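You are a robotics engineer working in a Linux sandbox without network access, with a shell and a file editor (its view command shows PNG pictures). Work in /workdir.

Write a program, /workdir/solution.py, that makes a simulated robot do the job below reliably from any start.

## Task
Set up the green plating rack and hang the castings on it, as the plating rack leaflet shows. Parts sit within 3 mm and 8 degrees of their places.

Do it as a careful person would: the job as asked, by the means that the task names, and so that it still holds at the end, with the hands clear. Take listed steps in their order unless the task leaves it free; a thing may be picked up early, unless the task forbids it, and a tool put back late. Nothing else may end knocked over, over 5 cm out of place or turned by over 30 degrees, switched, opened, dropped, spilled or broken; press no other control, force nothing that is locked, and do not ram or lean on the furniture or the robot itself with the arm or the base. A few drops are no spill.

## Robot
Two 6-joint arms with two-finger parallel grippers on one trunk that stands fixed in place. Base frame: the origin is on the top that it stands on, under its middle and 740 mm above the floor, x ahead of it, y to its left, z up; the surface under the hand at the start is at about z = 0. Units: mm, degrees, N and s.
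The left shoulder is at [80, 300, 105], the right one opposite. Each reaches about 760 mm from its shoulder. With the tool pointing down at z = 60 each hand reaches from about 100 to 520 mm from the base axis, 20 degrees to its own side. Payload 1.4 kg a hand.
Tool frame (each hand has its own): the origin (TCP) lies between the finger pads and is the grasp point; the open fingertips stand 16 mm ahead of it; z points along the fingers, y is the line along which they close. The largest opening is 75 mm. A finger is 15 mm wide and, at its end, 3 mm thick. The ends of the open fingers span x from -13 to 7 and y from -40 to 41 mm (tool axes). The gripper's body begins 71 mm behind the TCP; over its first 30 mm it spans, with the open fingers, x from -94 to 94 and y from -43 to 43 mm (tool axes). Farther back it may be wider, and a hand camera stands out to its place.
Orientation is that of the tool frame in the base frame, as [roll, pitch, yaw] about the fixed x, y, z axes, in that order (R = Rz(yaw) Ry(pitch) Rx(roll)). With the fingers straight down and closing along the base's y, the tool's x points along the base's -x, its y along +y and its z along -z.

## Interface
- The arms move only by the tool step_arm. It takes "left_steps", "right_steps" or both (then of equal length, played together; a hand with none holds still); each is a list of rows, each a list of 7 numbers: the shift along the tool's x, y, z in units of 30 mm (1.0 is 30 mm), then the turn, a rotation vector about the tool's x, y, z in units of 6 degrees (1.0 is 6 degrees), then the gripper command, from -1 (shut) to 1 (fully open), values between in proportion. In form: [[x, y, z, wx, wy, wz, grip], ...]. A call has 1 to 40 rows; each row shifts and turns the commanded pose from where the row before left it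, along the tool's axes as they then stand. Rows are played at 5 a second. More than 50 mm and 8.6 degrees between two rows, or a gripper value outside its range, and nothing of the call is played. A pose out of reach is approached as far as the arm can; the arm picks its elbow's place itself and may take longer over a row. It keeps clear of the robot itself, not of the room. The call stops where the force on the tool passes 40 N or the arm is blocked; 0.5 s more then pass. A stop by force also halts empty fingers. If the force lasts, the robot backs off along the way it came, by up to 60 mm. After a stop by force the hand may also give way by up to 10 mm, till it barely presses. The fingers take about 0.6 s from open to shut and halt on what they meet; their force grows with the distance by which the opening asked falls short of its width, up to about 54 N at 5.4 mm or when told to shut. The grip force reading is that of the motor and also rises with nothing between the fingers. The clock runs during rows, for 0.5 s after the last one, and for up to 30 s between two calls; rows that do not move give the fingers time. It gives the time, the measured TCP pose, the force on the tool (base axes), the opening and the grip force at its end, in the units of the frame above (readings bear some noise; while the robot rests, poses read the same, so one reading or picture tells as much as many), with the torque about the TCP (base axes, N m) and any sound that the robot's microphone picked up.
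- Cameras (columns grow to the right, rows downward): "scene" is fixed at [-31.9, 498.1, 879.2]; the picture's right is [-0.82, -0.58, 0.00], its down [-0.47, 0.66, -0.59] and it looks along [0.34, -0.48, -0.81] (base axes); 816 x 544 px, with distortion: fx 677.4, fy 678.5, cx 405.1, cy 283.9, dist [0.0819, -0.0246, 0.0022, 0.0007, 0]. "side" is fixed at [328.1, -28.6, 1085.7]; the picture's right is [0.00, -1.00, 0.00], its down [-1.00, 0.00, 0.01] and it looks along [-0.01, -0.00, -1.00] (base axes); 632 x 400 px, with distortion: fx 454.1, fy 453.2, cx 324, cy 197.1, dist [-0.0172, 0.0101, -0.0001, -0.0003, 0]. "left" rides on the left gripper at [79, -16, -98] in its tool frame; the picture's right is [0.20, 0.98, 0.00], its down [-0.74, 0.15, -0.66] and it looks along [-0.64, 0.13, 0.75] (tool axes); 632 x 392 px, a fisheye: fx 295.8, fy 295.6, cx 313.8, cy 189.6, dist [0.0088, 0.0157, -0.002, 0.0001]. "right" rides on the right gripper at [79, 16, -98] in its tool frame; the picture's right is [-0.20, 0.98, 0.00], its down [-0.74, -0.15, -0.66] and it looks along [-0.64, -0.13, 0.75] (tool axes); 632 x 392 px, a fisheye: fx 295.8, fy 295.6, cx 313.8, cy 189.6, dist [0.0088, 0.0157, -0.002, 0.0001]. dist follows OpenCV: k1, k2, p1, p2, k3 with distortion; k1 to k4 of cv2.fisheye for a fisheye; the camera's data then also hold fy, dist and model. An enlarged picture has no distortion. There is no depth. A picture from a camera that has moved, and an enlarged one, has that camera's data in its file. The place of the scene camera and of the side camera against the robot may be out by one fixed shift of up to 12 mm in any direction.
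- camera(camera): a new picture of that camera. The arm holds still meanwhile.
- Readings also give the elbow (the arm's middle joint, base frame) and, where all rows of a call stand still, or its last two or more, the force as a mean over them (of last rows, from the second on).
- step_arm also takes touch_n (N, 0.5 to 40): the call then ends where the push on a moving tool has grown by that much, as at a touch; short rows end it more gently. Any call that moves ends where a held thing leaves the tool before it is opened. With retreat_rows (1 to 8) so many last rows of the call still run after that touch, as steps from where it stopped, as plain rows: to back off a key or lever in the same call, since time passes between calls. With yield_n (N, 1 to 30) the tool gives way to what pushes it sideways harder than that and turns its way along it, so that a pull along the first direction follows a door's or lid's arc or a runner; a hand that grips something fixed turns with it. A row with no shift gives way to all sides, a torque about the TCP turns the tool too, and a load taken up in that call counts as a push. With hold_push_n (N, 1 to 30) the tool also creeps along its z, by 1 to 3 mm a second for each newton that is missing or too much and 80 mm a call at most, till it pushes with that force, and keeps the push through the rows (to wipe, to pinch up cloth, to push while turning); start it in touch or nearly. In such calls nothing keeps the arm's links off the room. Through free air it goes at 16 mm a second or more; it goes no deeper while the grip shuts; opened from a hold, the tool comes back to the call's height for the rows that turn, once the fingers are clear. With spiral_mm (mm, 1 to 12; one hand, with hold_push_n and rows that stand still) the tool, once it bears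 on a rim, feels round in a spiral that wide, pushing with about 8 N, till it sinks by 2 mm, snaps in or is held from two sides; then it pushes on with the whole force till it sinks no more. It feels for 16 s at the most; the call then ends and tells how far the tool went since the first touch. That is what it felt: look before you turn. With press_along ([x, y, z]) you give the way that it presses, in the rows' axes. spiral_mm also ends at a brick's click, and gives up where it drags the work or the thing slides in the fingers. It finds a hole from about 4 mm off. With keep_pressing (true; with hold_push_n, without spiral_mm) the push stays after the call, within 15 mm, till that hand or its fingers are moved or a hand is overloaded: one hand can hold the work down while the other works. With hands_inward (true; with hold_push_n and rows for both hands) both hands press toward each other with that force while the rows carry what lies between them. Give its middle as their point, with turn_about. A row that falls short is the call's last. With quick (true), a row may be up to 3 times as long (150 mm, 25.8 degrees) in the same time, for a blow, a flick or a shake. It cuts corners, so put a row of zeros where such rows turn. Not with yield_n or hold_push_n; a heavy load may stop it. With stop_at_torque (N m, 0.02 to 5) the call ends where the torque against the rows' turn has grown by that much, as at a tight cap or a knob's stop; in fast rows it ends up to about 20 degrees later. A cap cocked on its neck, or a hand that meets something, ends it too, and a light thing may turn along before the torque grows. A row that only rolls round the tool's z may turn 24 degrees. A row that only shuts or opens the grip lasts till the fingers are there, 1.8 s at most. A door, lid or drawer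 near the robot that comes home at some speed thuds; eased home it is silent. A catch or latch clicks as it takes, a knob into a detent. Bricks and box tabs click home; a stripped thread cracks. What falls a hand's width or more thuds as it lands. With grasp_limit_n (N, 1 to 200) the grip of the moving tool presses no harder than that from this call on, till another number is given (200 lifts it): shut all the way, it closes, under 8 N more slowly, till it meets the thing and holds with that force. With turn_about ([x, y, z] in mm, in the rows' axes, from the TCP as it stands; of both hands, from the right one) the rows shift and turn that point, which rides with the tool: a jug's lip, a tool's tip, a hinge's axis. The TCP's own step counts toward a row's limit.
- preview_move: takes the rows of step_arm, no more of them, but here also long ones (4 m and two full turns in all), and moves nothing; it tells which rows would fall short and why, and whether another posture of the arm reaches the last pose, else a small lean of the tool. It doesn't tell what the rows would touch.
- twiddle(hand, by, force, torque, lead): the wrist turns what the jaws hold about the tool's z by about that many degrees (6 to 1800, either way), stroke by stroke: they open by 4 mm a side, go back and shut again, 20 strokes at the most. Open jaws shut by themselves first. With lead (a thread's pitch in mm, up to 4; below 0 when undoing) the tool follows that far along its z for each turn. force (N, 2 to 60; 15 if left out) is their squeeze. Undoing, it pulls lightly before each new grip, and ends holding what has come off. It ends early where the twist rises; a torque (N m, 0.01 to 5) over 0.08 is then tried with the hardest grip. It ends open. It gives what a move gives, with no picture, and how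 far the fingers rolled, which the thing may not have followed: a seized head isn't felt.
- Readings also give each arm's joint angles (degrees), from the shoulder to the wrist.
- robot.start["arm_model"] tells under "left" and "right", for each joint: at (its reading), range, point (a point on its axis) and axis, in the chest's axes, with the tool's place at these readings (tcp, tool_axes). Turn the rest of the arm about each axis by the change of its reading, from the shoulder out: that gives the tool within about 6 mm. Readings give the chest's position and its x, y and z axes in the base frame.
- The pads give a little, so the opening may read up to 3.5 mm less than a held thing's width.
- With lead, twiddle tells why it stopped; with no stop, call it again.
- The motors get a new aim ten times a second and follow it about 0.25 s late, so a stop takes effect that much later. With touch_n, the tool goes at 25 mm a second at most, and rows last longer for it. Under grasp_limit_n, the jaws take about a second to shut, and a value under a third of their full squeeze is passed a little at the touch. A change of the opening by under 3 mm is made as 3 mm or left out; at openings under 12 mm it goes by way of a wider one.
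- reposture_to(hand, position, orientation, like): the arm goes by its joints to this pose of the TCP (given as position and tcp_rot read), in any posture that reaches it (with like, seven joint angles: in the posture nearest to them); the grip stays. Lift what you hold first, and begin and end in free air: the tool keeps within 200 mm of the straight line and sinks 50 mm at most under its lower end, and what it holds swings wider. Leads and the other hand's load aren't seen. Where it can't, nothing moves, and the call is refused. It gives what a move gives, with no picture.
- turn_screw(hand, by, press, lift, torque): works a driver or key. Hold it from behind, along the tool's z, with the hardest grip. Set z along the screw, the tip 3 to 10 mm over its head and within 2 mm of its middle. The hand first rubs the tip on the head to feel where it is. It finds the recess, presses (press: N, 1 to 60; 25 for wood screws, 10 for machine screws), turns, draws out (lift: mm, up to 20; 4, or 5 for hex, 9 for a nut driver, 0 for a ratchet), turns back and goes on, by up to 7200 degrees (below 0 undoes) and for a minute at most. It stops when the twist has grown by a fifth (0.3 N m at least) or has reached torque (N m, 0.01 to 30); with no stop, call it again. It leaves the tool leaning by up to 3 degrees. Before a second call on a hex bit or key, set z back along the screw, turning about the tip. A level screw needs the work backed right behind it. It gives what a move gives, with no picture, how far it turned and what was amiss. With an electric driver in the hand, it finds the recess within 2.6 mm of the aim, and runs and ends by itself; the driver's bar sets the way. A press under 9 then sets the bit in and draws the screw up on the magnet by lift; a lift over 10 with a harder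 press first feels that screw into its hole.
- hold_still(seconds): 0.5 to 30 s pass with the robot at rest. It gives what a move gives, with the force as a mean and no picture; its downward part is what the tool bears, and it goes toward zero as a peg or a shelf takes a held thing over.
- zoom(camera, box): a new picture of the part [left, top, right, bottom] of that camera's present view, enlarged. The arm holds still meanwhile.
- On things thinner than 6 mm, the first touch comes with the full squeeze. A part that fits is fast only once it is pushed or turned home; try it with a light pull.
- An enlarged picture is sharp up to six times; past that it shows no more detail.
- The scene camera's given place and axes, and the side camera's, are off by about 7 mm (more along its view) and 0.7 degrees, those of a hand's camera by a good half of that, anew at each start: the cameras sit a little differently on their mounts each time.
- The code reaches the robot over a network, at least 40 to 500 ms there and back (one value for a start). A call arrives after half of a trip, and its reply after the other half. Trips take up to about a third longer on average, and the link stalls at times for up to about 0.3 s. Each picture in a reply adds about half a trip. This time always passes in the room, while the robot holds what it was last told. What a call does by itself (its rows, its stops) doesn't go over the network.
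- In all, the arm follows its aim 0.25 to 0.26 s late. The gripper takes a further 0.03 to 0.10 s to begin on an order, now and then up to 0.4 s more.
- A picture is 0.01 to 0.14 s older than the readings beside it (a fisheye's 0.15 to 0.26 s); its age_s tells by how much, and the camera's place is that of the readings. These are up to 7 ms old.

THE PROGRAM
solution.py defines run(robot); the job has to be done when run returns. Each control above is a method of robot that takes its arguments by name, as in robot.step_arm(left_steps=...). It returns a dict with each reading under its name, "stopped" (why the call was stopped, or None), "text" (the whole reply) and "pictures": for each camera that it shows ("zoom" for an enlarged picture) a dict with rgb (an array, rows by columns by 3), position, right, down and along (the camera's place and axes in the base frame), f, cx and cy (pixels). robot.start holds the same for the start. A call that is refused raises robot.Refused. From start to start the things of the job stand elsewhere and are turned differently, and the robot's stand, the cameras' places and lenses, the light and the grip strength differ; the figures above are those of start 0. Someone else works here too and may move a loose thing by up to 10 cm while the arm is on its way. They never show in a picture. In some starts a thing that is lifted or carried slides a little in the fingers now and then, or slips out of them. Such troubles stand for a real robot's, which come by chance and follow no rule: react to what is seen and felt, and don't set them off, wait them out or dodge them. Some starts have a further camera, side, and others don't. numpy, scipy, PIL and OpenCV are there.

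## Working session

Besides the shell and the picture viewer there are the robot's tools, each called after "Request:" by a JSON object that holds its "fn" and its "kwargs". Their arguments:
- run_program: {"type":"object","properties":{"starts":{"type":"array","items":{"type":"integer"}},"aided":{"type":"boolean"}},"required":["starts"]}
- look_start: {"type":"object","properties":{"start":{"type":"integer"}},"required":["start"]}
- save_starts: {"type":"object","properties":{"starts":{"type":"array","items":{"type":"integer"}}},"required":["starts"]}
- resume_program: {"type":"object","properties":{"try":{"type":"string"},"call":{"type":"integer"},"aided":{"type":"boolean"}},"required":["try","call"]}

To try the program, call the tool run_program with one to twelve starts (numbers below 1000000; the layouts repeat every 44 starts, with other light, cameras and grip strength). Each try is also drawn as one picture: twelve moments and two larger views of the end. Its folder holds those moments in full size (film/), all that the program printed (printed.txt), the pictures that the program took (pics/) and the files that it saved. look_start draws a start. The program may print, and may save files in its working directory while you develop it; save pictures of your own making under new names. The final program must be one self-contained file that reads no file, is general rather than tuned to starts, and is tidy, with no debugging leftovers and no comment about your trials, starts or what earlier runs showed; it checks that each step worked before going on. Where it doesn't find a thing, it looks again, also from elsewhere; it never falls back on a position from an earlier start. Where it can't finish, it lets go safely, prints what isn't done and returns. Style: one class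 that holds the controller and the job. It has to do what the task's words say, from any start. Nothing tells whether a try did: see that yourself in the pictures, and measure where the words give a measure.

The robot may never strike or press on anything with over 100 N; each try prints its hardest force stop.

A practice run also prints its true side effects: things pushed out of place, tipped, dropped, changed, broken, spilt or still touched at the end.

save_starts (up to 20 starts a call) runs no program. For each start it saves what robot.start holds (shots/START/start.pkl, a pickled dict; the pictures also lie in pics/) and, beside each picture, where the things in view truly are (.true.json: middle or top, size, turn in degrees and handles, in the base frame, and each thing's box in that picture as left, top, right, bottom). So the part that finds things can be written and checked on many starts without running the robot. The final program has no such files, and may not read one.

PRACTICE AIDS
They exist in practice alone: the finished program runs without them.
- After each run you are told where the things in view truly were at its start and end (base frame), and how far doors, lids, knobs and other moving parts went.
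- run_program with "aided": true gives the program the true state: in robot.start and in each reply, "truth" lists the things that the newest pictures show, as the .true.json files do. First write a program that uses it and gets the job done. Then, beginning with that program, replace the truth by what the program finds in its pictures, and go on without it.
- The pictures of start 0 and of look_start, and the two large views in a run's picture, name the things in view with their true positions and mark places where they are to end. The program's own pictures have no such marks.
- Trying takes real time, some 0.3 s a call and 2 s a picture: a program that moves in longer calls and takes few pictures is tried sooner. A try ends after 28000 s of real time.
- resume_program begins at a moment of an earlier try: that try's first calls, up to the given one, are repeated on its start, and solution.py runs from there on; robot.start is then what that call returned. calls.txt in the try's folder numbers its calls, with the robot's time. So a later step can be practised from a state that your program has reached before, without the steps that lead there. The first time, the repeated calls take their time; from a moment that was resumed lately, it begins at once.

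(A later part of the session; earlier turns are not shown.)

```bash
cd /workdir && ./w.sh 25.7 780 850 130 | grep -vE "rack green|fit#|travel" | sed 's/ F .*//' | head -42; python3 - <<'E'
from v import *
D=load('25.7');M=[m for m in D['mv'] if m[0]=='drive']
for i,(_,n,q0,a0,path,aim,q,pace,free) in list(enumerate(M))[-84:-66]:
    P=lambda q:chain(1 if n=='left' else -1,q)[-1][:3,3];w=np.sign((path[-1]-(path[-2] if len(path)>1 else q0)).round(1))
    print(n[0],int(free),q.round().astype(int),''.join('-0+'[int(x)+1] for x in w),str((aim-q).round(1)).replace('  ',' '),(P(q)-P(path[-1])).round())
E
```

```text
[780] seat_part left hook
[787] seen True [-.2 .3 25.5] 
[787] settle 0 [-.1 .7 -.5 .8 -.3 -.5] -> [-.1 .7 -.5 .8 -.3 -.5]
[790] seen True [.1 .8 16.8] 
[795] settle 5 [-.1 .8 -3.7 0 .6 .4] -> [-.5 .6 -2 -.3 .3 .4]
[796] BLOCKED [1.8 .3 7.9 1.2 -3.3 -.2]
[799] seen True [2 1 17.3] 
[805] settle 6 [2.2 1.1 -3.2 .3 -.4 .5] -> [0 .1 -2.1 -.3 .2 .5]
[808] settle 2 [-.2 0 -3.4 .4 -.4 -.2] -> [-.2 .2 -4.7 .3 .2 .]
[808] BLOCKED [-.1 .1 -4.7 .3 .2 .]
[809] BLOCKED [.3 .1 -8.9 -.4 2.1 .4]
[812] seen True [-.1 -.5 17.4] 
[815] settle 3 [-.6 -.6 -3.1 -.3 1.2 .] -> [-.9 .1 -5 .6 1.2 .]
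[815] BLOCKED [-.4 -.2 -5 .6 1.2 .]
[821] seen True [-.3 -.9 21.4] 
[822] settle 1 [-.8 -.9 -4.6 .1 1.1 .3] -> [-.6 -.5 -1.7 .3 .1 -.1]
[825] seen True [-.3 -.4 15.5] 
[828] settle 3 [-.6 -.4 -5 0 .8 .1] -> [1.2 .6 -.8 .6 -.3 .7]
[831] settle 2 [.1 -.1 -5.2 .4 .2 -.1] -> [-.7 -.1 -5.2 .4 .6 .]
[831] BLOCKED [-.5 -.2 -5.2 .4 .6 .]
[832] BLOCKED [-.8 -.3 -7.1 .4 .6 -.1]
[835] seen True [.6 -.1 17.2] 
[838] settle 3 [.5 0 -3.3 .2 .4 .1] -> [1 .1 -1.8 .5 -.5 .1]
[842] settle 3 [-.2 -.2 -6 .4 .4 -.1] -> [-.3 -.1 -1.7 .3 0 .4]
[845] seen True [-.3 -.4 1.3] 
[845] before [-.3 -.4 2.3 0 -1.7 -.7] 
[846] grip 25.8 25.6 
[847] inspect left hook
[849] MISS hook [.7 .3 1.1] [1.3 30.8] yaw 31 
[849] turn_hook hook
[849] pick left hook 
l 1 [  9  -2 125 -32  72  -2] +0+-+- [ 0.4 0.3 1. -3.2 0.4 -1.8] [-0. -1. -3.]
l 1 [  9  -2 125 -33  72  -3] +00-+- [ 0.4 0.3 0.1 -3.2 0.4 -1.8] [-0. -1. -2.]
l 1 [  9  -2 125 -33  72  -3] +00-+- [ 0.4 0.4 0.1 -3.5 0.4 -2.1] [-0. -1. -1.]
l 0 [  9  -1 127 -34  73  -1] +++-++ [ 0.4 1.  0.6 -2.4 0.8 -0.4] [-1. -1. -4.]
l 0 [  9  -1 126 -33  72   0] +0-+-- [ 0.4 0.4 -1.3 -0.5 0.7 -1.8] [-0. -1. -5.]
l 0 [  9  -1 127 -34  72  -1] +00-0- [ 0.4 0.4 0. -3.6 0.5 -2.3] [-0. -1. -4.]
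l 1 [  9  -2 125 -30  72  -2] +--++- [ 0.4 -0.9 -1.1 -1.4 0.8 -1.7] [ 0. -1. -8.]
l 1 [  9  -2 124 -30  73  -2] +---+- [ 0.9 -0.9 -0.7 -3.5 0.9 -1.8] [-0.  0. -2.]
l 1 [  9  -3 124 -29  72   1] --000+ [ 0.4 -0.8 0.1 -1.1 0.4 -0.4] [ 1.  1. -0.]
l 1 [  9  -3 123 -26  72   1] -0-+0- [ 0.5 0.1 -0.6 -1.7 0.4 -1.8] [-1.  0. -4.]
l 1 [  9  -3 123 -26  72   1] 000-0- [ 0.5 0.3 0.2 -3.7 0.4 -2. ] [-1. -1. -4.]
l 0 [  9  -5 124 -25  73   0] +-+++0 [ 1. -0.6 0.9 -1.9 1.1 -1.6] [-1. -0. -6.]
l 1 [  9  -5 124 -26  73   0] ------ [ 0.5 -0.7 -0.9 -3.6 -0.1 -1.9] [ 0.  1. -6.]
l 1 [  8  -3 123 -27  72  -1] -+---- [ 0.1 0.9 -1.3 -2.5 0.2 -1.5] [-0. -2. -4.]
l 1 [  9  -3 123 -28  72  -1] +00-+- [ 0.9 0.3 0.2 -2.7 1. -1.7] [-0.  1. -2.]
l 1 [  9  -2 124 -29  72  -1] -++-0- [ 0.9 1.  0.9 -3.  0.6 -1.8] [ 0.  1. -5.]
l 1 [  9  -2 124 -27  72   1] ---+0+ [ 0.5 -0.8 -0.9 -1.4 0.3 -0.5] [-0.  0. -6.]
l 1 [  9  -2 124 -28  72   1] 0-0-0- [ 0.5 -1.  0.3 -3.  0.4 -1.6] [ 0. -1. -3.]
```

```bash
cd /workdir && cat ed.py && cat fake.py && cat fk.sh && cat src/over.txt | head -30
```

```text
import glob
def rep(a,b,n=1):
    hit=[f for f in glob.glob('/workdir/src/*') if a in open(f).read()]
    assert len(hit)==1,(len(hit),a[:70]);s=open(hit[0]).read();assert n==0 or s.count(a)==n,(s.count(a),a[:70]);open(hit[0],'w').write(s.replace(a,b))
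def span(a,z,b):
    hit=[f for f in glob.glob('/workdir/src/p*') if a in open(f).read()];assert len(hit)==1,(len(hit),a[:70])
    s=open(hit[0]).read();assert s.count(a)==1,a;i=s.index(a);j=s.index(z,i+1) if z else len(s);open(hit[0],'w').write(s[:i]+b+s[j:])
"""fake.py start[m]... : planning-only run on a saved layout (m: co-worker moves rack/tray)"""
from v import *
import dv
OUT=[]
dv.print=lambda *a:OUT.append(' '.join(map(str,a)))
class Rb:
    class Refused(Exception): pass
class Fake(PlatingRackJob):
    def drive(s,arm,path,pace=30.,free=True): arm.q=np.clip(path[-1],LOWEST,HIGHEST);arm.opening=arm.width if arm.held else arm.grip;s.n+=1;s.carry_along()
    def settle(s,arm,t,*a): s.drive(arm,[s.solve(arm,t)])
    def set_grip(s,arm,o): arm.grip=arm.opening=o
    def holds_well(s,arm): return True
    def sight_part(s,arm,t,near,d):
        if d>2: t.pose=frame(*s.rng.normal(0,[1.5,1.5,0]))@t.pose
        return True
    def sight_held(s,*a): s.carry_along()
    def sight_rack(s,*a): s.carry_along()
    def lift(s,arm):
        super().lift(arm)
        if arm.held.kind in RADIUS: arm.hold=frame(*s.rng.normal(0,[1.5,0,1.5]))@arm.hold
    def sight_at_rack(s,arm,t,*a): s.carry_along();return True
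    def touch_down(s,arm,t): s.glide(arm,[t]);OUT.append('via '+arm.held.kind[0]);return 0
    def survey(s): s.in_doubt=False;s.park(s.arms[0],75);s.park(s.arms[1],0)
    def review(s): s.park(s.arms[0],75);s.park(s.arms[1])
    def plan(s,seat):
        t=time.time();p=super().plan(seat)
        if p and p.cost>=TIGHT: OUT.append('T '+seat.kind[0])
        if time.time()-t>25: OUT.append('slow '+seat.kind[0])
        if not p: pickle.dump((vars(s)|{'robot':0},seat),open(f'/tmp/fk{s.tag}.pkl','wb'));raise KeyError(f'NOPLAN {[x is seat for x in s.seats].index(True)}')
        return p
    def recover(s):
        s.bad+=1
        if s.bad>7: pickle.dump((vars(s)|{'robot':0},None),open(f'/tmp/fk{s.tag}.pkl','wb'));raise KeyError('BAD')
        super().recover()
def state(tag):
    j=object.__new__(Fake);st,seat=pickle.load(open(f'/tmp/fk{tag}.pkl','rb'));vars(j).update(st);j.robot=Rb();return j,seat
def make(tag):
    n=int(tag.rstrip('mn'));r=Rb();r.start=pickle.load(open(f'shots/{n}/start.pkl','rb'));j=Fake(r);j.tag=tag;j.n=j.bad=0;j.rng=g=np.random.default_rng([n,*map(ord,tag)]);T={}
    for p in glob.glob(f'shots/{n}/**/*.true.json',recursive=True):
        J=json.load(open(p))
        for t in (J if isinstance(J,list) else J['things']): T[t['name'],tuple(t['centre'])]=t
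    for t in T.values():
        k=next(k for k in('frame',*PARTS) if t['name'].endswith(k));P=frame(*t['centre'],rz=t['yaw']+90)
        if k=='frame': j.errors[-3:]=*P[:2,3],heading(P);j.things.insert(0,j.rack)
        else: j.note(k,P@frame(11*(k=='bar'),ry=90*(k=='ring' and P[2,3]<6)))
    j.carry_along();m=np.mean([t.pose[:3,3] for t in j.loose('medium hoop')],0);l=np.mean([t.pose[:3,3] for t in j.loose('large hoop')],0)
    j.note('tray',frame(*m[:2],rz=np.degrees(np.arctan2(*(l-m)[1::-1]))-90)@frame(0,3.8));H=[]
    for name in j.fixed:
        p=j.lenses[name];K=np.array([[p['f'],0,p['cx']],[0,p['fy'],p['cy']],[0,0,1]]);v=mkview(dict(p,rgb=cv2.undistort(p['rgb'],K,np.array(p['dist']))));v.name=name;v.hidden=j.robot_mask(v)
        f=fit(v,SHAPES['frame'],j.rack.pose,spread([8,8,10,.6,.6,.6],inv(j.rack.pose)@v.pose),v.hidden);v.pose=j.rack.pose@inv(f.pose)@v.pose
        v.bare,v.taken,v.plain=table_and_clutter(v);v.known=v.hidden.copy();j.overviews.append(v)
    j.map_clutter()
    for v in j.overviews:
        for b in j.warm_blobs(v):
            if j.missing('hook') and 45<b.length<80 and b.width<45 and j.clutter_at(b.middle)<22 and b.middle[1]<330:
                f=j.identify(v,'hook',b)
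                if f.score>.6: j.note('hook',frame(z=6.5-f.pose[2,3])@f.pose)
    j.map_clutter()
    def free(t,P,m):
        b=SHAPES[t.kind].balls[:,:3] if t.kind!='frame' else SHAPES['tray'].balls[:,:3]*[85/80,125/76,1];b=np.c_[apply(P,b)[:,:2],np.full((len(b),2),m)];return j.gap(b,MAST,[t],0.)>=0
    while j.missing('hook'):
        P=frame(*g.uniform([110,-330],[450,100]),rz=g.uniform(0,360))@resting('hook')[g.integers(2)]
        if free(Bag(kind='hook'),P,12): j.note('hook',P)
    t={'m':j.rack,'n':j.loose('tray')[0]}.get(tag[-1])
    for _ in range(300*bool(t)):
        a=g.uniform(0,6.3);P=frame(*g.uniform(30,80)*np.array([np.cos(a),np.sin(a)]))@t.pose@frame(rz=g.uniform(-8,8))
        if free(t,P,5):
            t.pose=P;j.errors[-3:]=*j.rack.pose[:2,3],heading(j.rack.pose);j.open_table|=ndimage.binary_dilation(j.open_table,iterations=6);break
    for a in j.arms: j.errors[a.part][:6]=g.normal(0,1.7,6);a.q=PARKED.copy()
    return j
if __name__=='__main__':
  for tag in sys.argv[1:]:
    t0=time.time();j=make(tag);OUT.clear();r='ok'
    try:
        for k in range(5): j.complete([s for s in j.seats if s.kind in PARTS[:k+1]])
        if not all(j.is_done(s) for s in j.seats): r='UNDONE'
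    except KeyError as e: r=e
    sys.stdout.write(f"{tag} {j.errors[-3:].round().astype(int).tolist()} {r} {time.time()-t0:.0f}s "+', '.join(o.replace('the ','')+(f' x{OUT.count(o)}' if OUT.count(o)>1 else '') for o in dict.fromkeys(OUT))+'\n');sys.stdout.flush()
#!/bin/bash
export OMP_NUM_THREADS=1; echo $@ | tr ' ' '\n' | xargs -P2 -n1 python3 fake.py > /tmp/f1 2>&1; grep -c " ok " /tmp/f1; sed -E 's/via [a-z]( x[0-9])?(, )?//g' /tmp/f1 | grep -vE "ok [0-9]+s (T h( x2)?)?(, )?$" | cut -c1-200
def over(v,items,size=420,crop=True,hidden=None,txt=''):
    hd=v.hidden if hidden is None else hidden
    U=[outline(v,s,T,hd)[1] for s,T in items];h,w=v.rgb.shape[:2];lo=np.zeros(2);n=max(h,w)
    if crop and items:
        a=np.clip(project(v,apply(items[0][1],items[0][0].hulls.reshape(-1,3))),0,[w,h]);n=min(n,np.ptp(a,axis=0).max()*1.35+16);lo=(a.min(0)+a.max(0)-n)/2
    z=size/n;g=(255*(v.rgb[...,::-1]/255.)**.7).astype(np.uint8);g[...,0][hd>0]=g[...,0][hd>0]*.7+60
    im=cv2.warpAffine(g,np.array([[z,0,-z*lo[0]],[0,z,-z*lo[1]]]),(size,size if crop and items else int(h*z)),flags=cv2.INTER_CUBIC)
    for u in U:
        for x in u: cv2.circle(im,tuple(((x-lo)*z*8).round().astype(int)),6,(255,0,255),-1,16,3)
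    cv2.putText(im,txt,(2,12),0,.42,(0,255,255));return im
def tile(ims,n):
    h=max(i.shape[0] for i in ims);w=max(i.shape[1] for i in ims);M=np.zeros((h*((len(ims)+n-1)//n),w*n,3),np.uint8)
    for k,i in enumerate(ims): M[k//n*h:k//n*h+i.shape[0],k%n*w:k%n*w+i.shape[1]]=i
    return M
```

```bash
cd /workdir && cat > e1.py <<'E'
from ed import *
# payload lag
span("# A joint's lag:","LEAST_STEP","""# A joint's lag: its friction, the friction's growth with load, its sag under the arm's weight and under a bar's;
# then the drift of the command.
LAG_GUESS = np.r_[.38, .17, .45, .54, .63, .58, 0, .12, .07, .28, .33, 0, 0, -.026, -.028, -.04, -.06, 0,
                  0, .03, .047, .35, .48, .45, 0, 0, 0]
LAG_SIGMAS = np.r_[[.13] * 6, 0, .02, .03, .08, .1, 0, [.03] * 6, 0, .012, .015, .1, .1, .1, [.3] * 3]
WEIGHT = {'bar': 1., 'hook': .17, **dict.fromkeys(RADIUS, .05)}
""")
rep("""        return (np.hstack([np.diag(way), np.diag(way * abs(load)), np.diag(load), drift]),""",
"""        burden = WEIGHT[arm.held.kind] * jacobian(frames, (frames[-1] @ arm.hold)[:3, 3])[2] if arm.held else np.zeros(6)
        return (np.hstack([np.diag(way), np.diag(way * abs(load)), np.diag(load), np.diag(burden), drift]),""")
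span("    def get_in_step(self, arm):","    # ------------------------------------------------------------ keeping clear",'''    def get_in_step(self, arm, afresh=False):
        """Gives the arm a command that is known exactly, since rows only count from the last one and drift."""
        if arm.in_step and not afresh:
            return
        aim, doubt = np.clip(arm.q, LOWEST + .5, HIGHEST - .5), 0.
        pose = chain(arm.side, aim)[-1]
        turned = Rotation.from_matrix(pose[:3, :3]).as_euler('xyz', degrees=True)
        try:
            self.read(self.robot.reposture_to(hand=arm.name, position=pose[:3, 3].tolist(),
                                              orientation=turned.tolist(), like=arm.told))
        except self.robot.Refused:
            if arm.in_step:
                return
            doubt = 6.
        arm.aim, arm.in_step, arm.lag = aim, True, np.r_[arm.lag[:-3], 0, 0, 0]
        arm.lag_cov[-3:], arm.lag_cov[:, -3:] = 0, 0
        arm.lag_cov[-3:, -3:] = doubt ** 2 * np.eye(3)

''')
# clearances
rep("""        return np.vstack([MAST, balls[(balls[:, 3] < 1) | (balls[:, 3] > 6)] + [0, 0, 0, self.arm_room]])""",
"""        balls[balls[:, 3] < 1, 3] = 20
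        return np.vstack([MAST, balls[balls[:, 3] > 6] + [0, 0, 0, self.arm_room]])""")
rep("""        sides = -balls[:, :2] @ self.walls[:, :2].T - self.walls[:, 2]
        gap = min(enough, (np.minimum(balls[:, 2], sides.min(1, initial=1e3)) - balls[:, 3]).min(), self.clutter_gap(balls, cautious))""",
"""        sides = (-balls[:, :2] @ self.walls[:, :2].T - self.walls[:, 2]).min(1, initial=1e3) - .6 * balls[:, 3]
        gap = min(enough, (np.minimum(balls[:, 2], sides) - balls[:, 3]).min(), self.clutter_gap(balls, cautious))""")
# castings
rep('''def casting_shape(radius, colour):
    """Origin in the middle, axis along x."""
    section = [(way * x, 1.006 * (radius - depth))''','''def casting_shape(radius, colour):
    """Origin in the middle, axis along x.  The more its rim mirrors the room, the smaller it looks."""
    scale = {'copper': 1.006, 'gold': 1.002, 'silver': .995}[colour]
    section = [(way * x, scale * (radius - depth))''')
rep("deep = (1, 12) if kind == 'medium hoop' else (.5, 11)","deep = {'ring': (.5, 11), 'medium hoop': (1, 12), 'large hoop': (0, 11.8)}[kind]")
rep('''    """The leaflet's steps in order: each part's kind, its pose in the rack's frame and the bar that it hangs on."""
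    def seat(kind, pose, base=None):
        return Bag(kind=kind, pose=pose, base=base, thing=None, attempts=0)
''','''    """The leaflet's steps in order: each part's kind, its pose in the rack's frame and the bar that it hangs on.

    A large hoop beside a pocket is let go off the middle of its prong, which leaves room for the outer finger.
    """
    def seat(kind, pose, base=None):
        outer = (kind == 'large hoop') * np.fix(pose[1, 3] / PRONGS[-1])
        return Bag(kind=kind, pose=pose, aim=pose @ frame(0, -4 * outer, 1.2 * abs(outer)), base=base, thing=None, attempts=0)
''')
rep("SPARE_OPENING = 14.","SPARE_OPENING = {False: 14., True: 10.}  # on the table and at the rack")
rep("balls = self.body_balls(arm, angles, at, grasp.width + SPARE_OPENING)","balls = self.body_balls(arm, angles, at, grasp.width + SPARE_OPENING[on_rack])")
rep("[0]), grasp.width + SPARE_OPENING)","[0]), grasp.width + SPARE_OPENING[on_rack])")
rep("""        self.set_grip(arm, arm.width + SPARE_OPENING)
        arm.way_out = [self.tool_pose(arm) @ frame(z=-BACK_OFF)]""","""        self.set_grip(arm, arm.width + SPARE_OPENING[bool(thing.seat)])
        arm.way_out = [self.tool_pose(arm) @ frame(z=-BACK_OFF)]""")
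rep("            self.set_grip(arm, arm.width + SPARE_OPENING)\n","            self.set_grip(arm, arm.width + SPARE_OPENING[True])\n")
rep("""        costs = 5 * abs(np.arcsin(np.clip(tools[:, 2, 1], -1, 1))) + norm(q[:, 4:] / [70, 120], axis=1)
""","""        costs = 5 * abs(np.arcsin(np.clip(tools[:, 2, 1], -1, 1))) + norm(q[:, 4:] / [70, 120], axis=1)
        costs += max(0, -arm.side * pose[1, 3] - 100) / 60
""")
rep("""                cost += (2.5 - room) / 2 + 4 * doubtful""","""                if on_rack and kind in RADIUS:  # it may sit deeper in the fingers than planned
                    deeper = frame(*self.rack.pose[:3, :3] @ [3, 0, 5]) @ tool
                    cost += 2 - 2 * gap_to(SHAPES['frame'], self.rack.pose, self.body_balls(arm, path[0], deeper, grasp.width + 4), 1.)
                cost += (2.5 - room) / 2 + 4 * doubtful""")
rep("self.rack.pose @ seat.pose @ frame(rz=yaw), grasp, True, arm.held)","self.rack.pose @ seat.aim @ frame(rz=yaw), grasp, True, arm.held)")
span("    def hang_casting(self","    def plant_hook",'''    def hang_casting(self, arm, place):
        """Threads the casting over the prong's lip and lowers it on to the prong."""
        high = THREADING[arm.held.kind]
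        if not (self.bring(arm, frame(-21, 0, high) @ place, [4, 1.8, 1.8, 4, 3, 3])
                and self.bring(arm, frame(-2, 0, high) @ place, [2, 2, 3, 4, 2.5, 2], look=True)):
            return False
        self.bring(arm, frame(-.3, .5, 5) @ place, [.6, 1.2, 2, 4, 2.5, 2], look=True, pace=3., free=False)
        if self.held_miss(arm, place)[0] > -5:
            self.bring(arm, frame(-.3, .5, 1.3) @ place, [1, 1.5, 1.3, 4, 2.5, 2], pace=3., free=False)
        return (abs(self.held_miss(arm, place)[:3]) < [5, 4, 4]).all()

''')
rep("frame(0, .5, 4) @ seat.pose","frame(0, .5, 4) @ seat.aim");rep("frame(0, .5, 1.3) @ seat.pose","frame(0, .5, 1.3) @ seat.aim")
span("    def back_out(self","    def touch_down",'''    def back_out(self, arm):
        """Leaves the way it came.  A held part is first raised on the spot, so that it catches on nothing."""
        poses, arm.way_out = [pose for pose in arm.way_out if leeway(self.solve(arm, pose)) > 0], []
        if poses and arm.held:
            tool = self.tool_pose(arm)
            raised = frame(z=max(0, (poses.pop(0) - tool)[2, 3])) @ tool
            self.glide(arm, [raised], 5., free=False)
            self.settle(arm, raised, frame(*raised[:3, 3]), [4, 3, 2.5, 5, 5, 5], False)
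        if poses:
            self.glide(arm, poses, 10., free=False)

''')
rep("""        arm.hold = hold
        self.let_go(arm)
""","""        arm.hold = hold
        self.let_go(arm)
        thing.pose = frame(*(thing.pose - target @ hold)[:2, 3]) @ target @ hold
""")
# sighting parts
span("    def sight_part(self","    @staticmethod\n    def holds_well",'''    def sight_part(self, arm, thing, near, first):
        """Measures a part anew, around the point `near`, with a hand's camera; tells whether it is still there."""
        shape, is_bar, doubt = CLOSE_UPS[thing.kind], thing.kind == 'bar', 4. if first else 1.5
        points = apply(thing.pose, shape.balls[:, :3])
        view = self.look_at(arm.name, points[norm(points - near, axis=1) < 75], (5 + 4 * doubt) * (1 + is_bar), 3)
        hidden, ray = self.masked_for(view, thing), unit(near - view.pose[:3, 3])
        turns = {'bar': [.4, .4, doubt / 2], 'hook': [1, 1, 2 * doubt]}.get(thing.kind, [.2] * 3)
        guesses = [frame(*depth * doubt * ray) @ thing.pose for depth in (0, -2, 2)]
        found = likeliest((best_fit(view, shape, guesses[:count], sigmas, hidden) for count, sigmas in (
            (1, [doubt, doubt, doubt / 2, *turns]), (3, [2 * doubt, 2 * doubt, doubt, 1, 1, 2 * doubt]))), shape.colour)
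        if not found or (abs((found.pose - thing.pose)[:3, 3]) > np.multiply(doubt, [4.5, 4.5, 3.5])).any() \\
                or first and is_bar and not bar_ends_show(view, found.pose, hidden):
            return False
        in_hand = inv(self.tool_pose(arm)) @ found.pose
        if first:
            self.correct_arm(arm, apply(found.pose @ inv(thing.pose), near), near)
        thing.pose = self.tool_pose(arm) @ in_hand
        return True

''')
rep("""        for doubt, part in ((4, slice(1, -1)), (1.5, slice(-1, None))):""","""        for first, part in ((True, slice(1, -1)), (False, slice(-1, None))):""")
rep("""            elif not self.sight_part(arm, thing, reach.tool[:3, 3], doubt) and doubt > 1:
                self.forget(thing)""","""            elif not self.sight_part(arm, thing, reach.tool[:3, 3], first):
                self.empty_places.append(thing.pose[:3, 3])
                self.forget(thing)""")
rep("""        self.make_way(arm, reach.tool)
        grip = inv(thing.pose)""","""        self.make_way(arm, reach.tool)
        self.get_in_step(arm, afresh=True)
        grip = inv(thing.pose)""")
rep("        self.tries = []\n","        self.tries = []\n        self.empty_places = []\n")
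rep("def rack_guesses(view):",'''def stands_out(view, shape, pose, hidden):
    """Whether a shape has more of its colour than what is around it.  A silver outline alone also fits a hole."""
    body = paint(view, shape.hulls, pose)
    inside, around = (tint(view, shape.colour)[mask > hidden] for mask in (body, grown(body, 7) - grown(body, 2)))
    return min(len(inside), len(around)) > 10 and np.percentile(inside, 70) - np.percentile(around, 70) > .05


def bar_ends_show(view, pose, hidden):
    """Whether the green goes as far as a bar's ends and no farther.  Its outline also fits one prong along."""
    for middle in (-142, -89, 89, 142):
        at = project(view, apply(pose, np.linspace([0, middle - 14, 6], [0, middle + 14, 6], 12)))[None]
        green = sample(tint(view, 'green'), at)[sample(hidden, at, 1) == 0]
        if len(green) > 5 and (np.median(green) > .1) != (abs(middle) < 100):
            return False
    return True


def rack_guesses(view):''')
rep("""            back = inv(seen(self.errors))
            rows = np.array([twist(back @ seen(self.errors + nudge)) / .05 for nudge in .05 * np.eye(len(self.errors))]).T
            cov = rows @ self.errors_cov @ rows.T + spread([noise] * 3 + [noise / 3] * 3, back)""","""            rows = self.error_rows(seen)
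            cov = rows @ self.errors_cov @ rows.T + spread([noise] * 3 + [noise / 3] * 3, inv(seen(self.errors)))""")
rep("    def sight_rack(self, arm, near=None):",'''    def error_rows(self, pose_for):
        """How a pose that depends on the errors moves with each of them."""
        back = inv(pose_for(self.errors))
        return np.array([twist(back @ pose_for(self.errors + nudge)) / .05 for nudge in .05 * np.eye(len(self.errors))]).T

    def correct_arm(self, arm, seen, surveyed):
        """Corrects an arm's errors by how far from its surveyed place the hand sees a point."""
        rider = inv(self.tool_pose(arm)) @ frame(*seen)
        rows = self.error_rows(lambda errors: self.tool_pose(arm, errors=errors) @ rider)[:3]
        weight, miss = inv(rows @ self.errors_cov @ rows.T + np.diag(np.square([2.5, 2.5, 1.2]))), surveyed - seen
        gain = self.errors_cov @ rows.T @ weight
        self.errors += gain @ miss / max(1, np.sqrt(miss @ weight @ miss / 15))
        self.errors_cov -= gain @ rows @ self.errors_cov
        self.carry_along()

    def sight_rack(self, arm, near=None):''')
# tries
rep("""        return sum(name == arm.name and tried is grasp and norm(at - pose[:3, 3]) < 15 for name, tried, at in self.tries)""",
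"""        return sum(.5 + (tried.arm is arm and tried.grasp is grasp) for tried in self.tries if norm(tried.at - pose[:3, 3]) < 15)""")
rep("self.tries.append((plan.arm.name, plan.grasp, plan.thing.pose[:3, 3]))","self.tries.append(Bag(kind=seat.kind, arm=plan.arm, grasp=plan.grasp, at=plan.thing.pose[:3, 3]))")
# tray and silver hoops
span("    def tray_guesses(self","    def warm_blobs",'''    def tray_guesses(self, wide):
        """Where the tray may have got to, going by its gold hoops or else by its outline."""
        gold = [blob.middle for blob in self.warm_blobs(wide) if blob.gold]
        gold = np.array([at for at in gold if sum(norm(at - other) < 135 for other in gold) > 2])
        if len(gold) < 3:
            return [slide(wide, SHAPES['tray'], tray.pose @ frame(rz=turn), spread([50, 50, .1, .1, .1, .1]),
                          self.masked(wide))[1] for tray in self.loose('tray') for turn in range(-30, 31, 6)]
        along = np.linalg.svd(gold - gold.mean(0))[2][0]
        middle = ground(wide, project(wide, gold.mean(0)), 22) * [1, 1, 0]
        return [frame(*middle, rz=np.degrees(np.arctan2(along[1], along[0])) + flip) @ frame(shift, 4)
                for flip in (0, 180) for shift in (0, -20, 20)]

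    def find_tray(self, wide):
        """Finds the tray, first where it was last, and the hoops that stand in its slots."""
        for guesses in filter(None, ([tray.pose for tray in self.loose('tray')], self.tray_guesses(wide))):
            view = self.look_at(wide.name, np.vstack([apply(guess, SHAPES['tray'].hulls[0]) for guess in guesses]), 20)
            found = best_fit(view, SHAPES['tray'], guesses, [3, 3, .7, .2, .2, 3], self.masked(view))
            if found.count < 90:
                return
            if found.score > .75:
                break
        else:
            return
        ways = [found.pose, found.pose @ frame(rz=180)]
        if not self.loose('tray'):
            self.note('tray', max(ways, key=lambda way: sum(support(view, SHAPES[kind], way @ slot, view.hidden)
                                                            for kind, slot in TRAY_SLOTS)))
        tray = self.loose('tray')[0]
        pose = max(ways, key=lambda way: way[:, 0] @ tray.pose[:, 0])
        if wide.name in self.fixed or norm((pose - tray.pose)[:3, 3]) > 15:
            tray.pose = pose
        for kind, slot in TRAY_SLOTS:
            if self.is_wanted(kind, pose @ slot):
                hidden = self.masked(view)
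                found = fit(view, SHAPES[kind], pose @ slot, spread([1, 1.5, .7, .1, .1, .1]), hidden)
                if found.score > .45 and found.count > 40 and stands_out(view, SHAPES[kind], found.pose, hidden):
                    self.note(kind, found.pose)

    def silver_blobs(self, wide):
        """Small patches that are lighter and no warmer than what is around them."""
        size = 2 * int(8 * wide.f / norm((wide.pose - self.rack.pose)[:3, 3])) + 1
        light = cv2.morphologyEx(tint(wide, 'silver'), cv2.MORPH_TOPHAT, np.ones((size, size), np.uint8)) > .13
        cool = tint(wide, 'copper') < cv2.blur(tint(wide, 'copper'), (4 * size, 4 * size)) + .005
        return [blob for blob in blobs(wide, light & cool & (self.masked(wide) == 0), 10) if 22 < blob.length < 70]

''')
rep("    def note(self, kind, pose):",'''    def is_wanted(self, kind, pose):
        """Whether a part seen there would be a new one, at a place that the hands have not found empty twice."""
        return (self.missing(kind) > 0 and all(norm((thing.pose - pose)[:3, 3]) > 6 for thing in self.loose(kind))
                and sum(norm(place - pose[:3, 3]) < 10 for place in self.empty_places) < 2)

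    def note(self, kind, pose):'''.replace('> 6 for','> 15 for'))
rep("""        for blob, kinds in sorted(leads,""","""        if any(tried.kind == 'large hoop' for tried in self.tries):
            leads += [(blob, ['large hoop']) for blob in self.silver_blobs(wide)]
        for blob, kinds in sorted(leads,""")
rep("""            if found.score > .62 and found.count > .6 * whole and self.missing(kind):""","""            if found.score > .62 and found.count > .6 * whole and self.is_wanted(kind, found.pose) \\
                    and stands_out(view, SHAPES[kind], found.pose, self.masked(view)):""")
rep("""            wides = {name: [self.overview(name)] for name in names if name in self.fixed}
""","""            wides = {name: [self.overview(name)] for name in names if name in self.fixed}
            if len(self.overviews) == len(self.fixed):
                self.check_rack()
""")
rep("""                        self.map_clutter()
                        return
""","""                        self.map_clutter()
                        return
        self.empty_places = []
""")
rep("    def gauge_shape(self):",'''    def check_rack(self):
        """Looks for the frame anew if the last overviews don't show it where it was."""
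        fits = [fit(view, SHAPES['frame'], self.rack.pose, spread([1.5, 1.5, .5, .1, .1, .5]),
                    self.masked(view, self.rack), (4, 3), self.rack.pose) for view in self.overviews]
        found = max(fits, key=lambda found: found.count)
        if found.count > 150 and (found.score < .6 or norm((found.pose - self.rack.pose)[:3, 3]) > 4):
            self.find_rack()

    def gauge_shape(self):''')
E
python3 e1.py && python3 - <<'E'
import re
p='/workdir/src/dbg.txt';s=open(p).read()
s=s.replace("    def work_on(s,seat):","""    def correct_arm(s,arm,a,b):
        t=s.tool_pose(arm);super().correct_arm(arm,a,b);L('  CORRECT',arm.name,b.round(),(b-a).round(1),(apply(s.tool_pose(arm)@inv(t),a)-a).round(1))
    def work_on(s,seat):""")
open(p,'w').write(s)
p='/workdir/fake.py';s=open(p).read()
s=s.replace("if d>2: t.pose","if d: t.pose").replace("    def holds_well","    def get_in_step(s,*a,**k): pass\n    def holds_well")
s=s.replace("    def recover(s):","""    def hang_casting(s,arm,place):
        if arm.held.kind[0]=='l' and abs(place[1,3])>50:
            t=place@inv(arm.hold);P=hand_shape(36.).edges;P=np.c_[apply(t,P[:,:3]),P[:,12]]
            d=next((d for d in range(8) if min(gap_to(SHAPES['frame'],np.eye(4),P+[d,0,z,0],9) for z in (1,5,10))<.5),9)
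            if d<4: OUT.append(f'{arm.name[0]}{place[1,3]:.0f} roll{np.degrees(np.arcsin(t[2,1])):.0f} d{d}')
        return super().hang_casting(arm,place)
    def recover(s):""")
s=s.replace("tag.rstrip('mn')","tag.rstrip('mnf')").replace("    for a in j.arms: j.errors","""    for k in RADIUS if tag[-1]=='f' else ():
        t=j.loose(k)[0]
        while 1:
            P=frame(*g.uniform([170,-230],[400,100]),3.5,ry=90)
            if free(t,P,4): t.pose=P;break
    for a in j.arms: j.errors""")
open(p,'w').write(s)
E
python3 chk.py && ./mk.sh && cat > a17.py <<'E'
from v import *
for r in ('25.3','25.4','25.5','25.7'):
    D=load(r);j=job(D)
    T=[t['centre'] for t in D['truth'] if 'large' in t['name'] and t['centre'][2]<20];print(r,T)
    for v in j.overviews[:4]:
        v.cache={};f=fit(v,SHAPES['frame'],j.rack.pose,spread([1.5,1.5,.5,.1,.1,.5]),j.masked(v,j.rack),(4,3),j.rack.pose)
        B=j.silver_blobs(v);print('  ',v.name,'rack %.2f %d %.1f'%(f.score,f.count,norm((f.pose-j.rack.pose)[:3,3])),len(B),[(*b.middle[:2].round().astype(int).tolist(),round(b.length)) for b in B if j.clutter_at(b.middle)<=22])
E
python3 a17.py
```

```text
undefined set() unused set()
{'setback'} unused {'_'}
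2167 solution.py
25.3 [[266.0, 278.0, 18.0]]
   scene rack 0.99 123 3.5 16 [(54, 115, 22)]
   side rack 0.97 402 3.8 19 [(719, 133, 29), (297, -67, 30)]
25.4 [[245.0, -37.0, 4.0]]
   scene rack 0.00 0 0.0 20 [(587, -442, 32), (551, -408, 31), (101, -207, 48), (673, 278, 66), (751, 490, 26), (569, 585, 67), (464, 594, 46), (503, 629, 27)]
   side rack 0.92 334 2.5 19 [(331, 758, 68), (254, -46, 28), (81, 198, 23), (237, -26, 28), (91, 139, 23)]
25.5 [[269.0, 236.0, 18.0], [239.0, 194.0, 18.0], [259.0, -45.0, 18.0]]
   scene rack 0.02 245 1.4 19 [(624, -785, 50), (499, 71, 33), (479, 125, 33), (272, -45, 46)]
   side rack 0.10 347 5.8 27 [(492, 768, 56), (497, 620, 70), (740, 96, 37), (437, 141, 36), (527, 11, 28), (439, 85, 23), (275, 241, 37), (245, 205, 38), (595, -310, 69)]
   scene rack 0.43 160 2.0 18 [(648, -403, 70), (475, -84, 31), (394, -89, 30), (274, -57, 23), (56, 31, 42), (268, 233, 31), (269, 248, 22)]
   side rack 0.22 431 6.5 22 [(437, 142, 34), (533, -21, 28), (440, 81, 32), (275, 249, 31), (455, 23, 28), (245, 210, 38), (406, -71, 27), (271, -31, 46)]
25.7 [[259.0, -40.0, 18.0]]
   scene rack 0.99 388 2.5 17 [(516, -36, 29), (522, 86, 24), (147, -111, 27), (620, 504, 23), (557, 567, 35), (520, 588, 33), (362, 541, 24)]
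   side rack 0.97 248 2.7 3 [(374, -127, 38), (52, -166, 31), (506, 491, 69)]
   scene rack 0.65 206 2.2 14 [(150, -116, 22), (555, 568, 40), (520, 588, 33), (362, 540, 25)]
   side rack 0.95 102 2.5 4 [(371, -125, 30), (53, -164, 25), (356, 544, 25)]
```

```bash
cd /workdir && timeout 570 ./fk.sh 3 4 5 7 0f 2f 3f 5f 24 10m
```

```text
10
3 [330, 107, -1] ok 63s r-74 roll45 d1, 
5 [367, 85, -2] ok 55s T b, 
7 [388, 83, -3] ok 65s T b x2, no clear way for left arm, 
2f [364, 27, 0] ok 65s r-74 roll18 d1, 
```

```bash
cd /workdir && cat > e1.py <<'E'
from ed import *
rep("norm((found.pose - self.rack.pose)[:3, 3]) > 4):","norm((found.pose - self.rack.pose)[:3, 3]) > 6):")
rep("""spread([1.5, 1.5, .5, .1, .1, .5]),
                    self.masked(view, self.rack), (4, 3), self.rack.pose) for view""","""spread([2.5, 2.5, .5, .1, .1, .5]), self.masked(view, self.rack), (4, 3))
                for view""")
rep("""        return [blob for blob in blobs(wide, light & cool & (self.masked(wide) == 0), 10) if 22 < blob.length < 70]""",
"""        patches = cv2.morphologyEx(np.uint8(light & cool & (self.masked(wide) == 0)), cv2.MORPH_CLOSE, np.ones((size, size), np.uint8))
        return [blob for blob in blobs(wide, patches, 10) if 22 < blob.length < 70 and norm(blob.middle) < 600]""")
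rep("for y in PRONGS[::-1]]","for y in np.take(PRONGS, [3, 0, 2, 1] if kind == 'large hoop' else [3, 2, 1, 0])]")
E
python3 e1.py && ./mk.sh && python3 a17.py | cut -c1-170 && timeout 500 ./fk.sh 3 2f 4 7 24 16m 1 6 8 12
```

```text
2168 solution.py
25.3 [[266.0, 278.0, 18.0]]
   scene rack 0.99 123 3.5 2 [(54, 115, 22), (30, 245, 23)]
   side rack 0.97 402 3.8 6 [(297, -67, 30)]
25.4 [[245.0, -37.0, 4.0]]
   scene rack 0.00 0 0.0 2 [(102, -208, 45)]
   side rack 0.92 334 2.5 8 [(246, -36, 39), (81, 198, 23), (91, 139, 23)]
25.5 [[269.0, 236.0, 18.0], [239.0, 194.0, 18.0], [259.0, -45.0, 18.0]]
   scene rack 0.02 245 1.4 5 [(499, 68, 31), (479, 124, 35), (273, -45, 47)]
   side rack 0.10 347 5.8 3 [(445, 156, 66), (451, 97, 60)]
   scene rack 0.43 160 2.0 9 [(474, -79, 42), (396, -139, 28), (401, -93, 46), (274, -57, 23), (124, -20, 37), (56, 31, 42), (268, 241, 30)]
   side rack 0.22 431 6.5 7 [(445, 156, 65), (450, 96, 63), (455, 23, 28), (403, -74, 33), (271, -31, 46)]
25.7 [[259.0, -40.0, 18.0]]
   scene rack 0.99 388 2.5 4 [(574, -68, 55), (522, 86, 24), (147, -111, 27)]
   side rack 0.97 248 2.7 2 [(128, -90, 43), (52, -166, 31)]
   scene rack 0.65 206 2.2 2 [(150, -116, 22)]
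   side rack 0.95 102 2.5 3 [(371, -125, 30), (126, -88, 48), (53, -164, 25)]
10
7 [388, 83, -3] ok 63s T b x2, no clear way for left arm, 
16m [423, 52, 5] ok 44s T b, 
```

```bash
cd /workdir && cat > e1.py <<'E'
from ed import *
span("    def silver_blobs(self","    def warm_blobs",'''    def silver_blobs(self, wide):
        """Where silver hoops were set down, and small patches that are lighter and no warmer than what is around."""
        size = 2 * int(8 * wide.f / norm((wide.pose - self.rack.pose)[:3, 3])) + 1
        light = ndimage.white_tophat(tint(wide, 'silver'), size) > .13
        cool = tint(wide, 'copper') < cv2.blur(tint(wide, 'copper'), (4 * size, 4 * size)) + .005
        patches = ndimage.binary_closing(light & cool & (self.masked(wide) == 0), np.ones((size * 2 // 3,) * 2))
        return ([Bag(middle=pose[:3, 3], heading=0., length=36., width=36.) for kind, pose in self.set_aside
                 if kind == 'large hoop' and sample(wide.hidden, project(wide, pose[None, None, :3, 3]), 1) == 0]
                + [blob for blob in blobs(wide, patches, 10) if 22 < blob.length < 70 and norm(blob.middle) < 600])

''')
rep("        self.empty_places = []\n        self.busy","        self.empty_places = []\n        self.set_aside = []\n        self.busy")
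rep("""[:2, 3]) @ target @ hold
""","""[:2, 3]) @ target @ hold
        self.set_aside.append((thing.kind, thing.pose))
""")
E
python3 e1.py && python3 chk.py && ./mk.sh && cat > a17.py <<'E'
from v import *
for r in ('25.4','25.5'):
    D=load(r);j=job(D);j.set_aside=[('large hoop',frame(250,-40,18))]
    for v in j.overviews[:2]:
        v.cache={};B=j.silver_blobs(v);print('  ',v.name,[(*b.middle[:2].round().astype(int).tolist(),round(b.length)) for b in B if j.clutter_at(b.middle)<=22])
for r in ('23.0','23.2','25.3','25.4','25.5','25.7'):
    D=load(r);c=[0,0]
    for n,f in enumerate(D['fits']):
        if f['who']=='identify' and f['score']>.62 or f['who']=='find_tray' and f['kind']=='medium hoop' and f['score']>.35 and f['count']>40:
            f,v,h,sh=fitview(D,n);ok=stands_out(v,sh,f['pose'],h) and f['score']>.45;c[int(ok)]+=1
            if not ok and c[0]<5: print(r,n,f['kind'],v.name,'%.2f'%f['score'],f['count'],f['pose'][:3,3].round())
    print(r,c)
E
python3 a17.py
```

```text
undefined set() unused set()
{'setback'} unused {'_'}
2172 solution.py
   scene [(101, -207, 48)]
   side [(250, -40, 36), (254, -46, 28), (81, 198, 23), (237, -26, 28), (91, 139, 23)]
   scene [(250, -40, 36), (499, 68, 31), (479, 125, 33), (272, -45, 46)]
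   side [(437, 141, 36), (439, 85, 23), (275, 241, 37), (245, 205, 38)]
23.0 [0, 13]
23.2 [0, 20]
25.3 [0, 50]
25.4 [0, 73]
25.5 [0, 100]
25.7 [0, 40]
```

```bash
cd /workdir && cat t.py && ./mk.sh && python3 chk.py; wc -l solution.py src/*
```

```text
NOSIDE=False;MAXBAD=14;ATTEMPTS=8
def main(j):
    j.run()
2172 solution.py
undefined set() unused set()
{'setback'} unused {'_'}
  2172 solution.py
   108 src/dbg.txt
    14 src/over.txt
   124 src/p0.py
   185 src/p1.py
   265 src/p2.py
   428 src/p3.py
   452 src/p4.py
   593 src/p5.py
  4341 total
Run 021: bar sight fails only because side face is grey + 1.5px too strict at 5px/mm. dbg.pkl must stay <40MB (restarts).
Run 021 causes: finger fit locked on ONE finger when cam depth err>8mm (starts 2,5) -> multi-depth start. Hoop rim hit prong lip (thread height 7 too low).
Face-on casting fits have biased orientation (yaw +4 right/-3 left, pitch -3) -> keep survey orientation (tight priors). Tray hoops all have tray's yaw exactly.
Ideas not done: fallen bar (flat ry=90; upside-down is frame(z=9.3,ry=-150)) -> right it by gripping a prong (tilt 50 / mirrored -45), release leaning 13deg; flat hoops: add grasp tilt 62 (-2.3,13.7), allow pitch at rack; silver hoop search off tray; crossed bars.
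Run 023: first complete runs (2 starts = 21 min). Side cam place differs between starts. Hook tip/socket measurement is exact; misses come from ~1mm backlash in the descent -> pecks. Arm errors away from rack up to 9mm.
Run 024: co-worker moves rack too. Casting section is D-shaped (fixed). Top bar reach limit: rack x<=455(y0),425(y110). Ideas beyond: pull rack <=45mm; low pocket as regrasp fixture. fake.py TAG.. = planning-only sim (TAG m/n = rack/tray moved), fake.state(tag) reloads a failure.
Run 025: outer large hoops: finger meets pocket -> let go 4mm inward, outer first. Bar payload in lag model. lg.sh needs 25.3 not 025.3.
```

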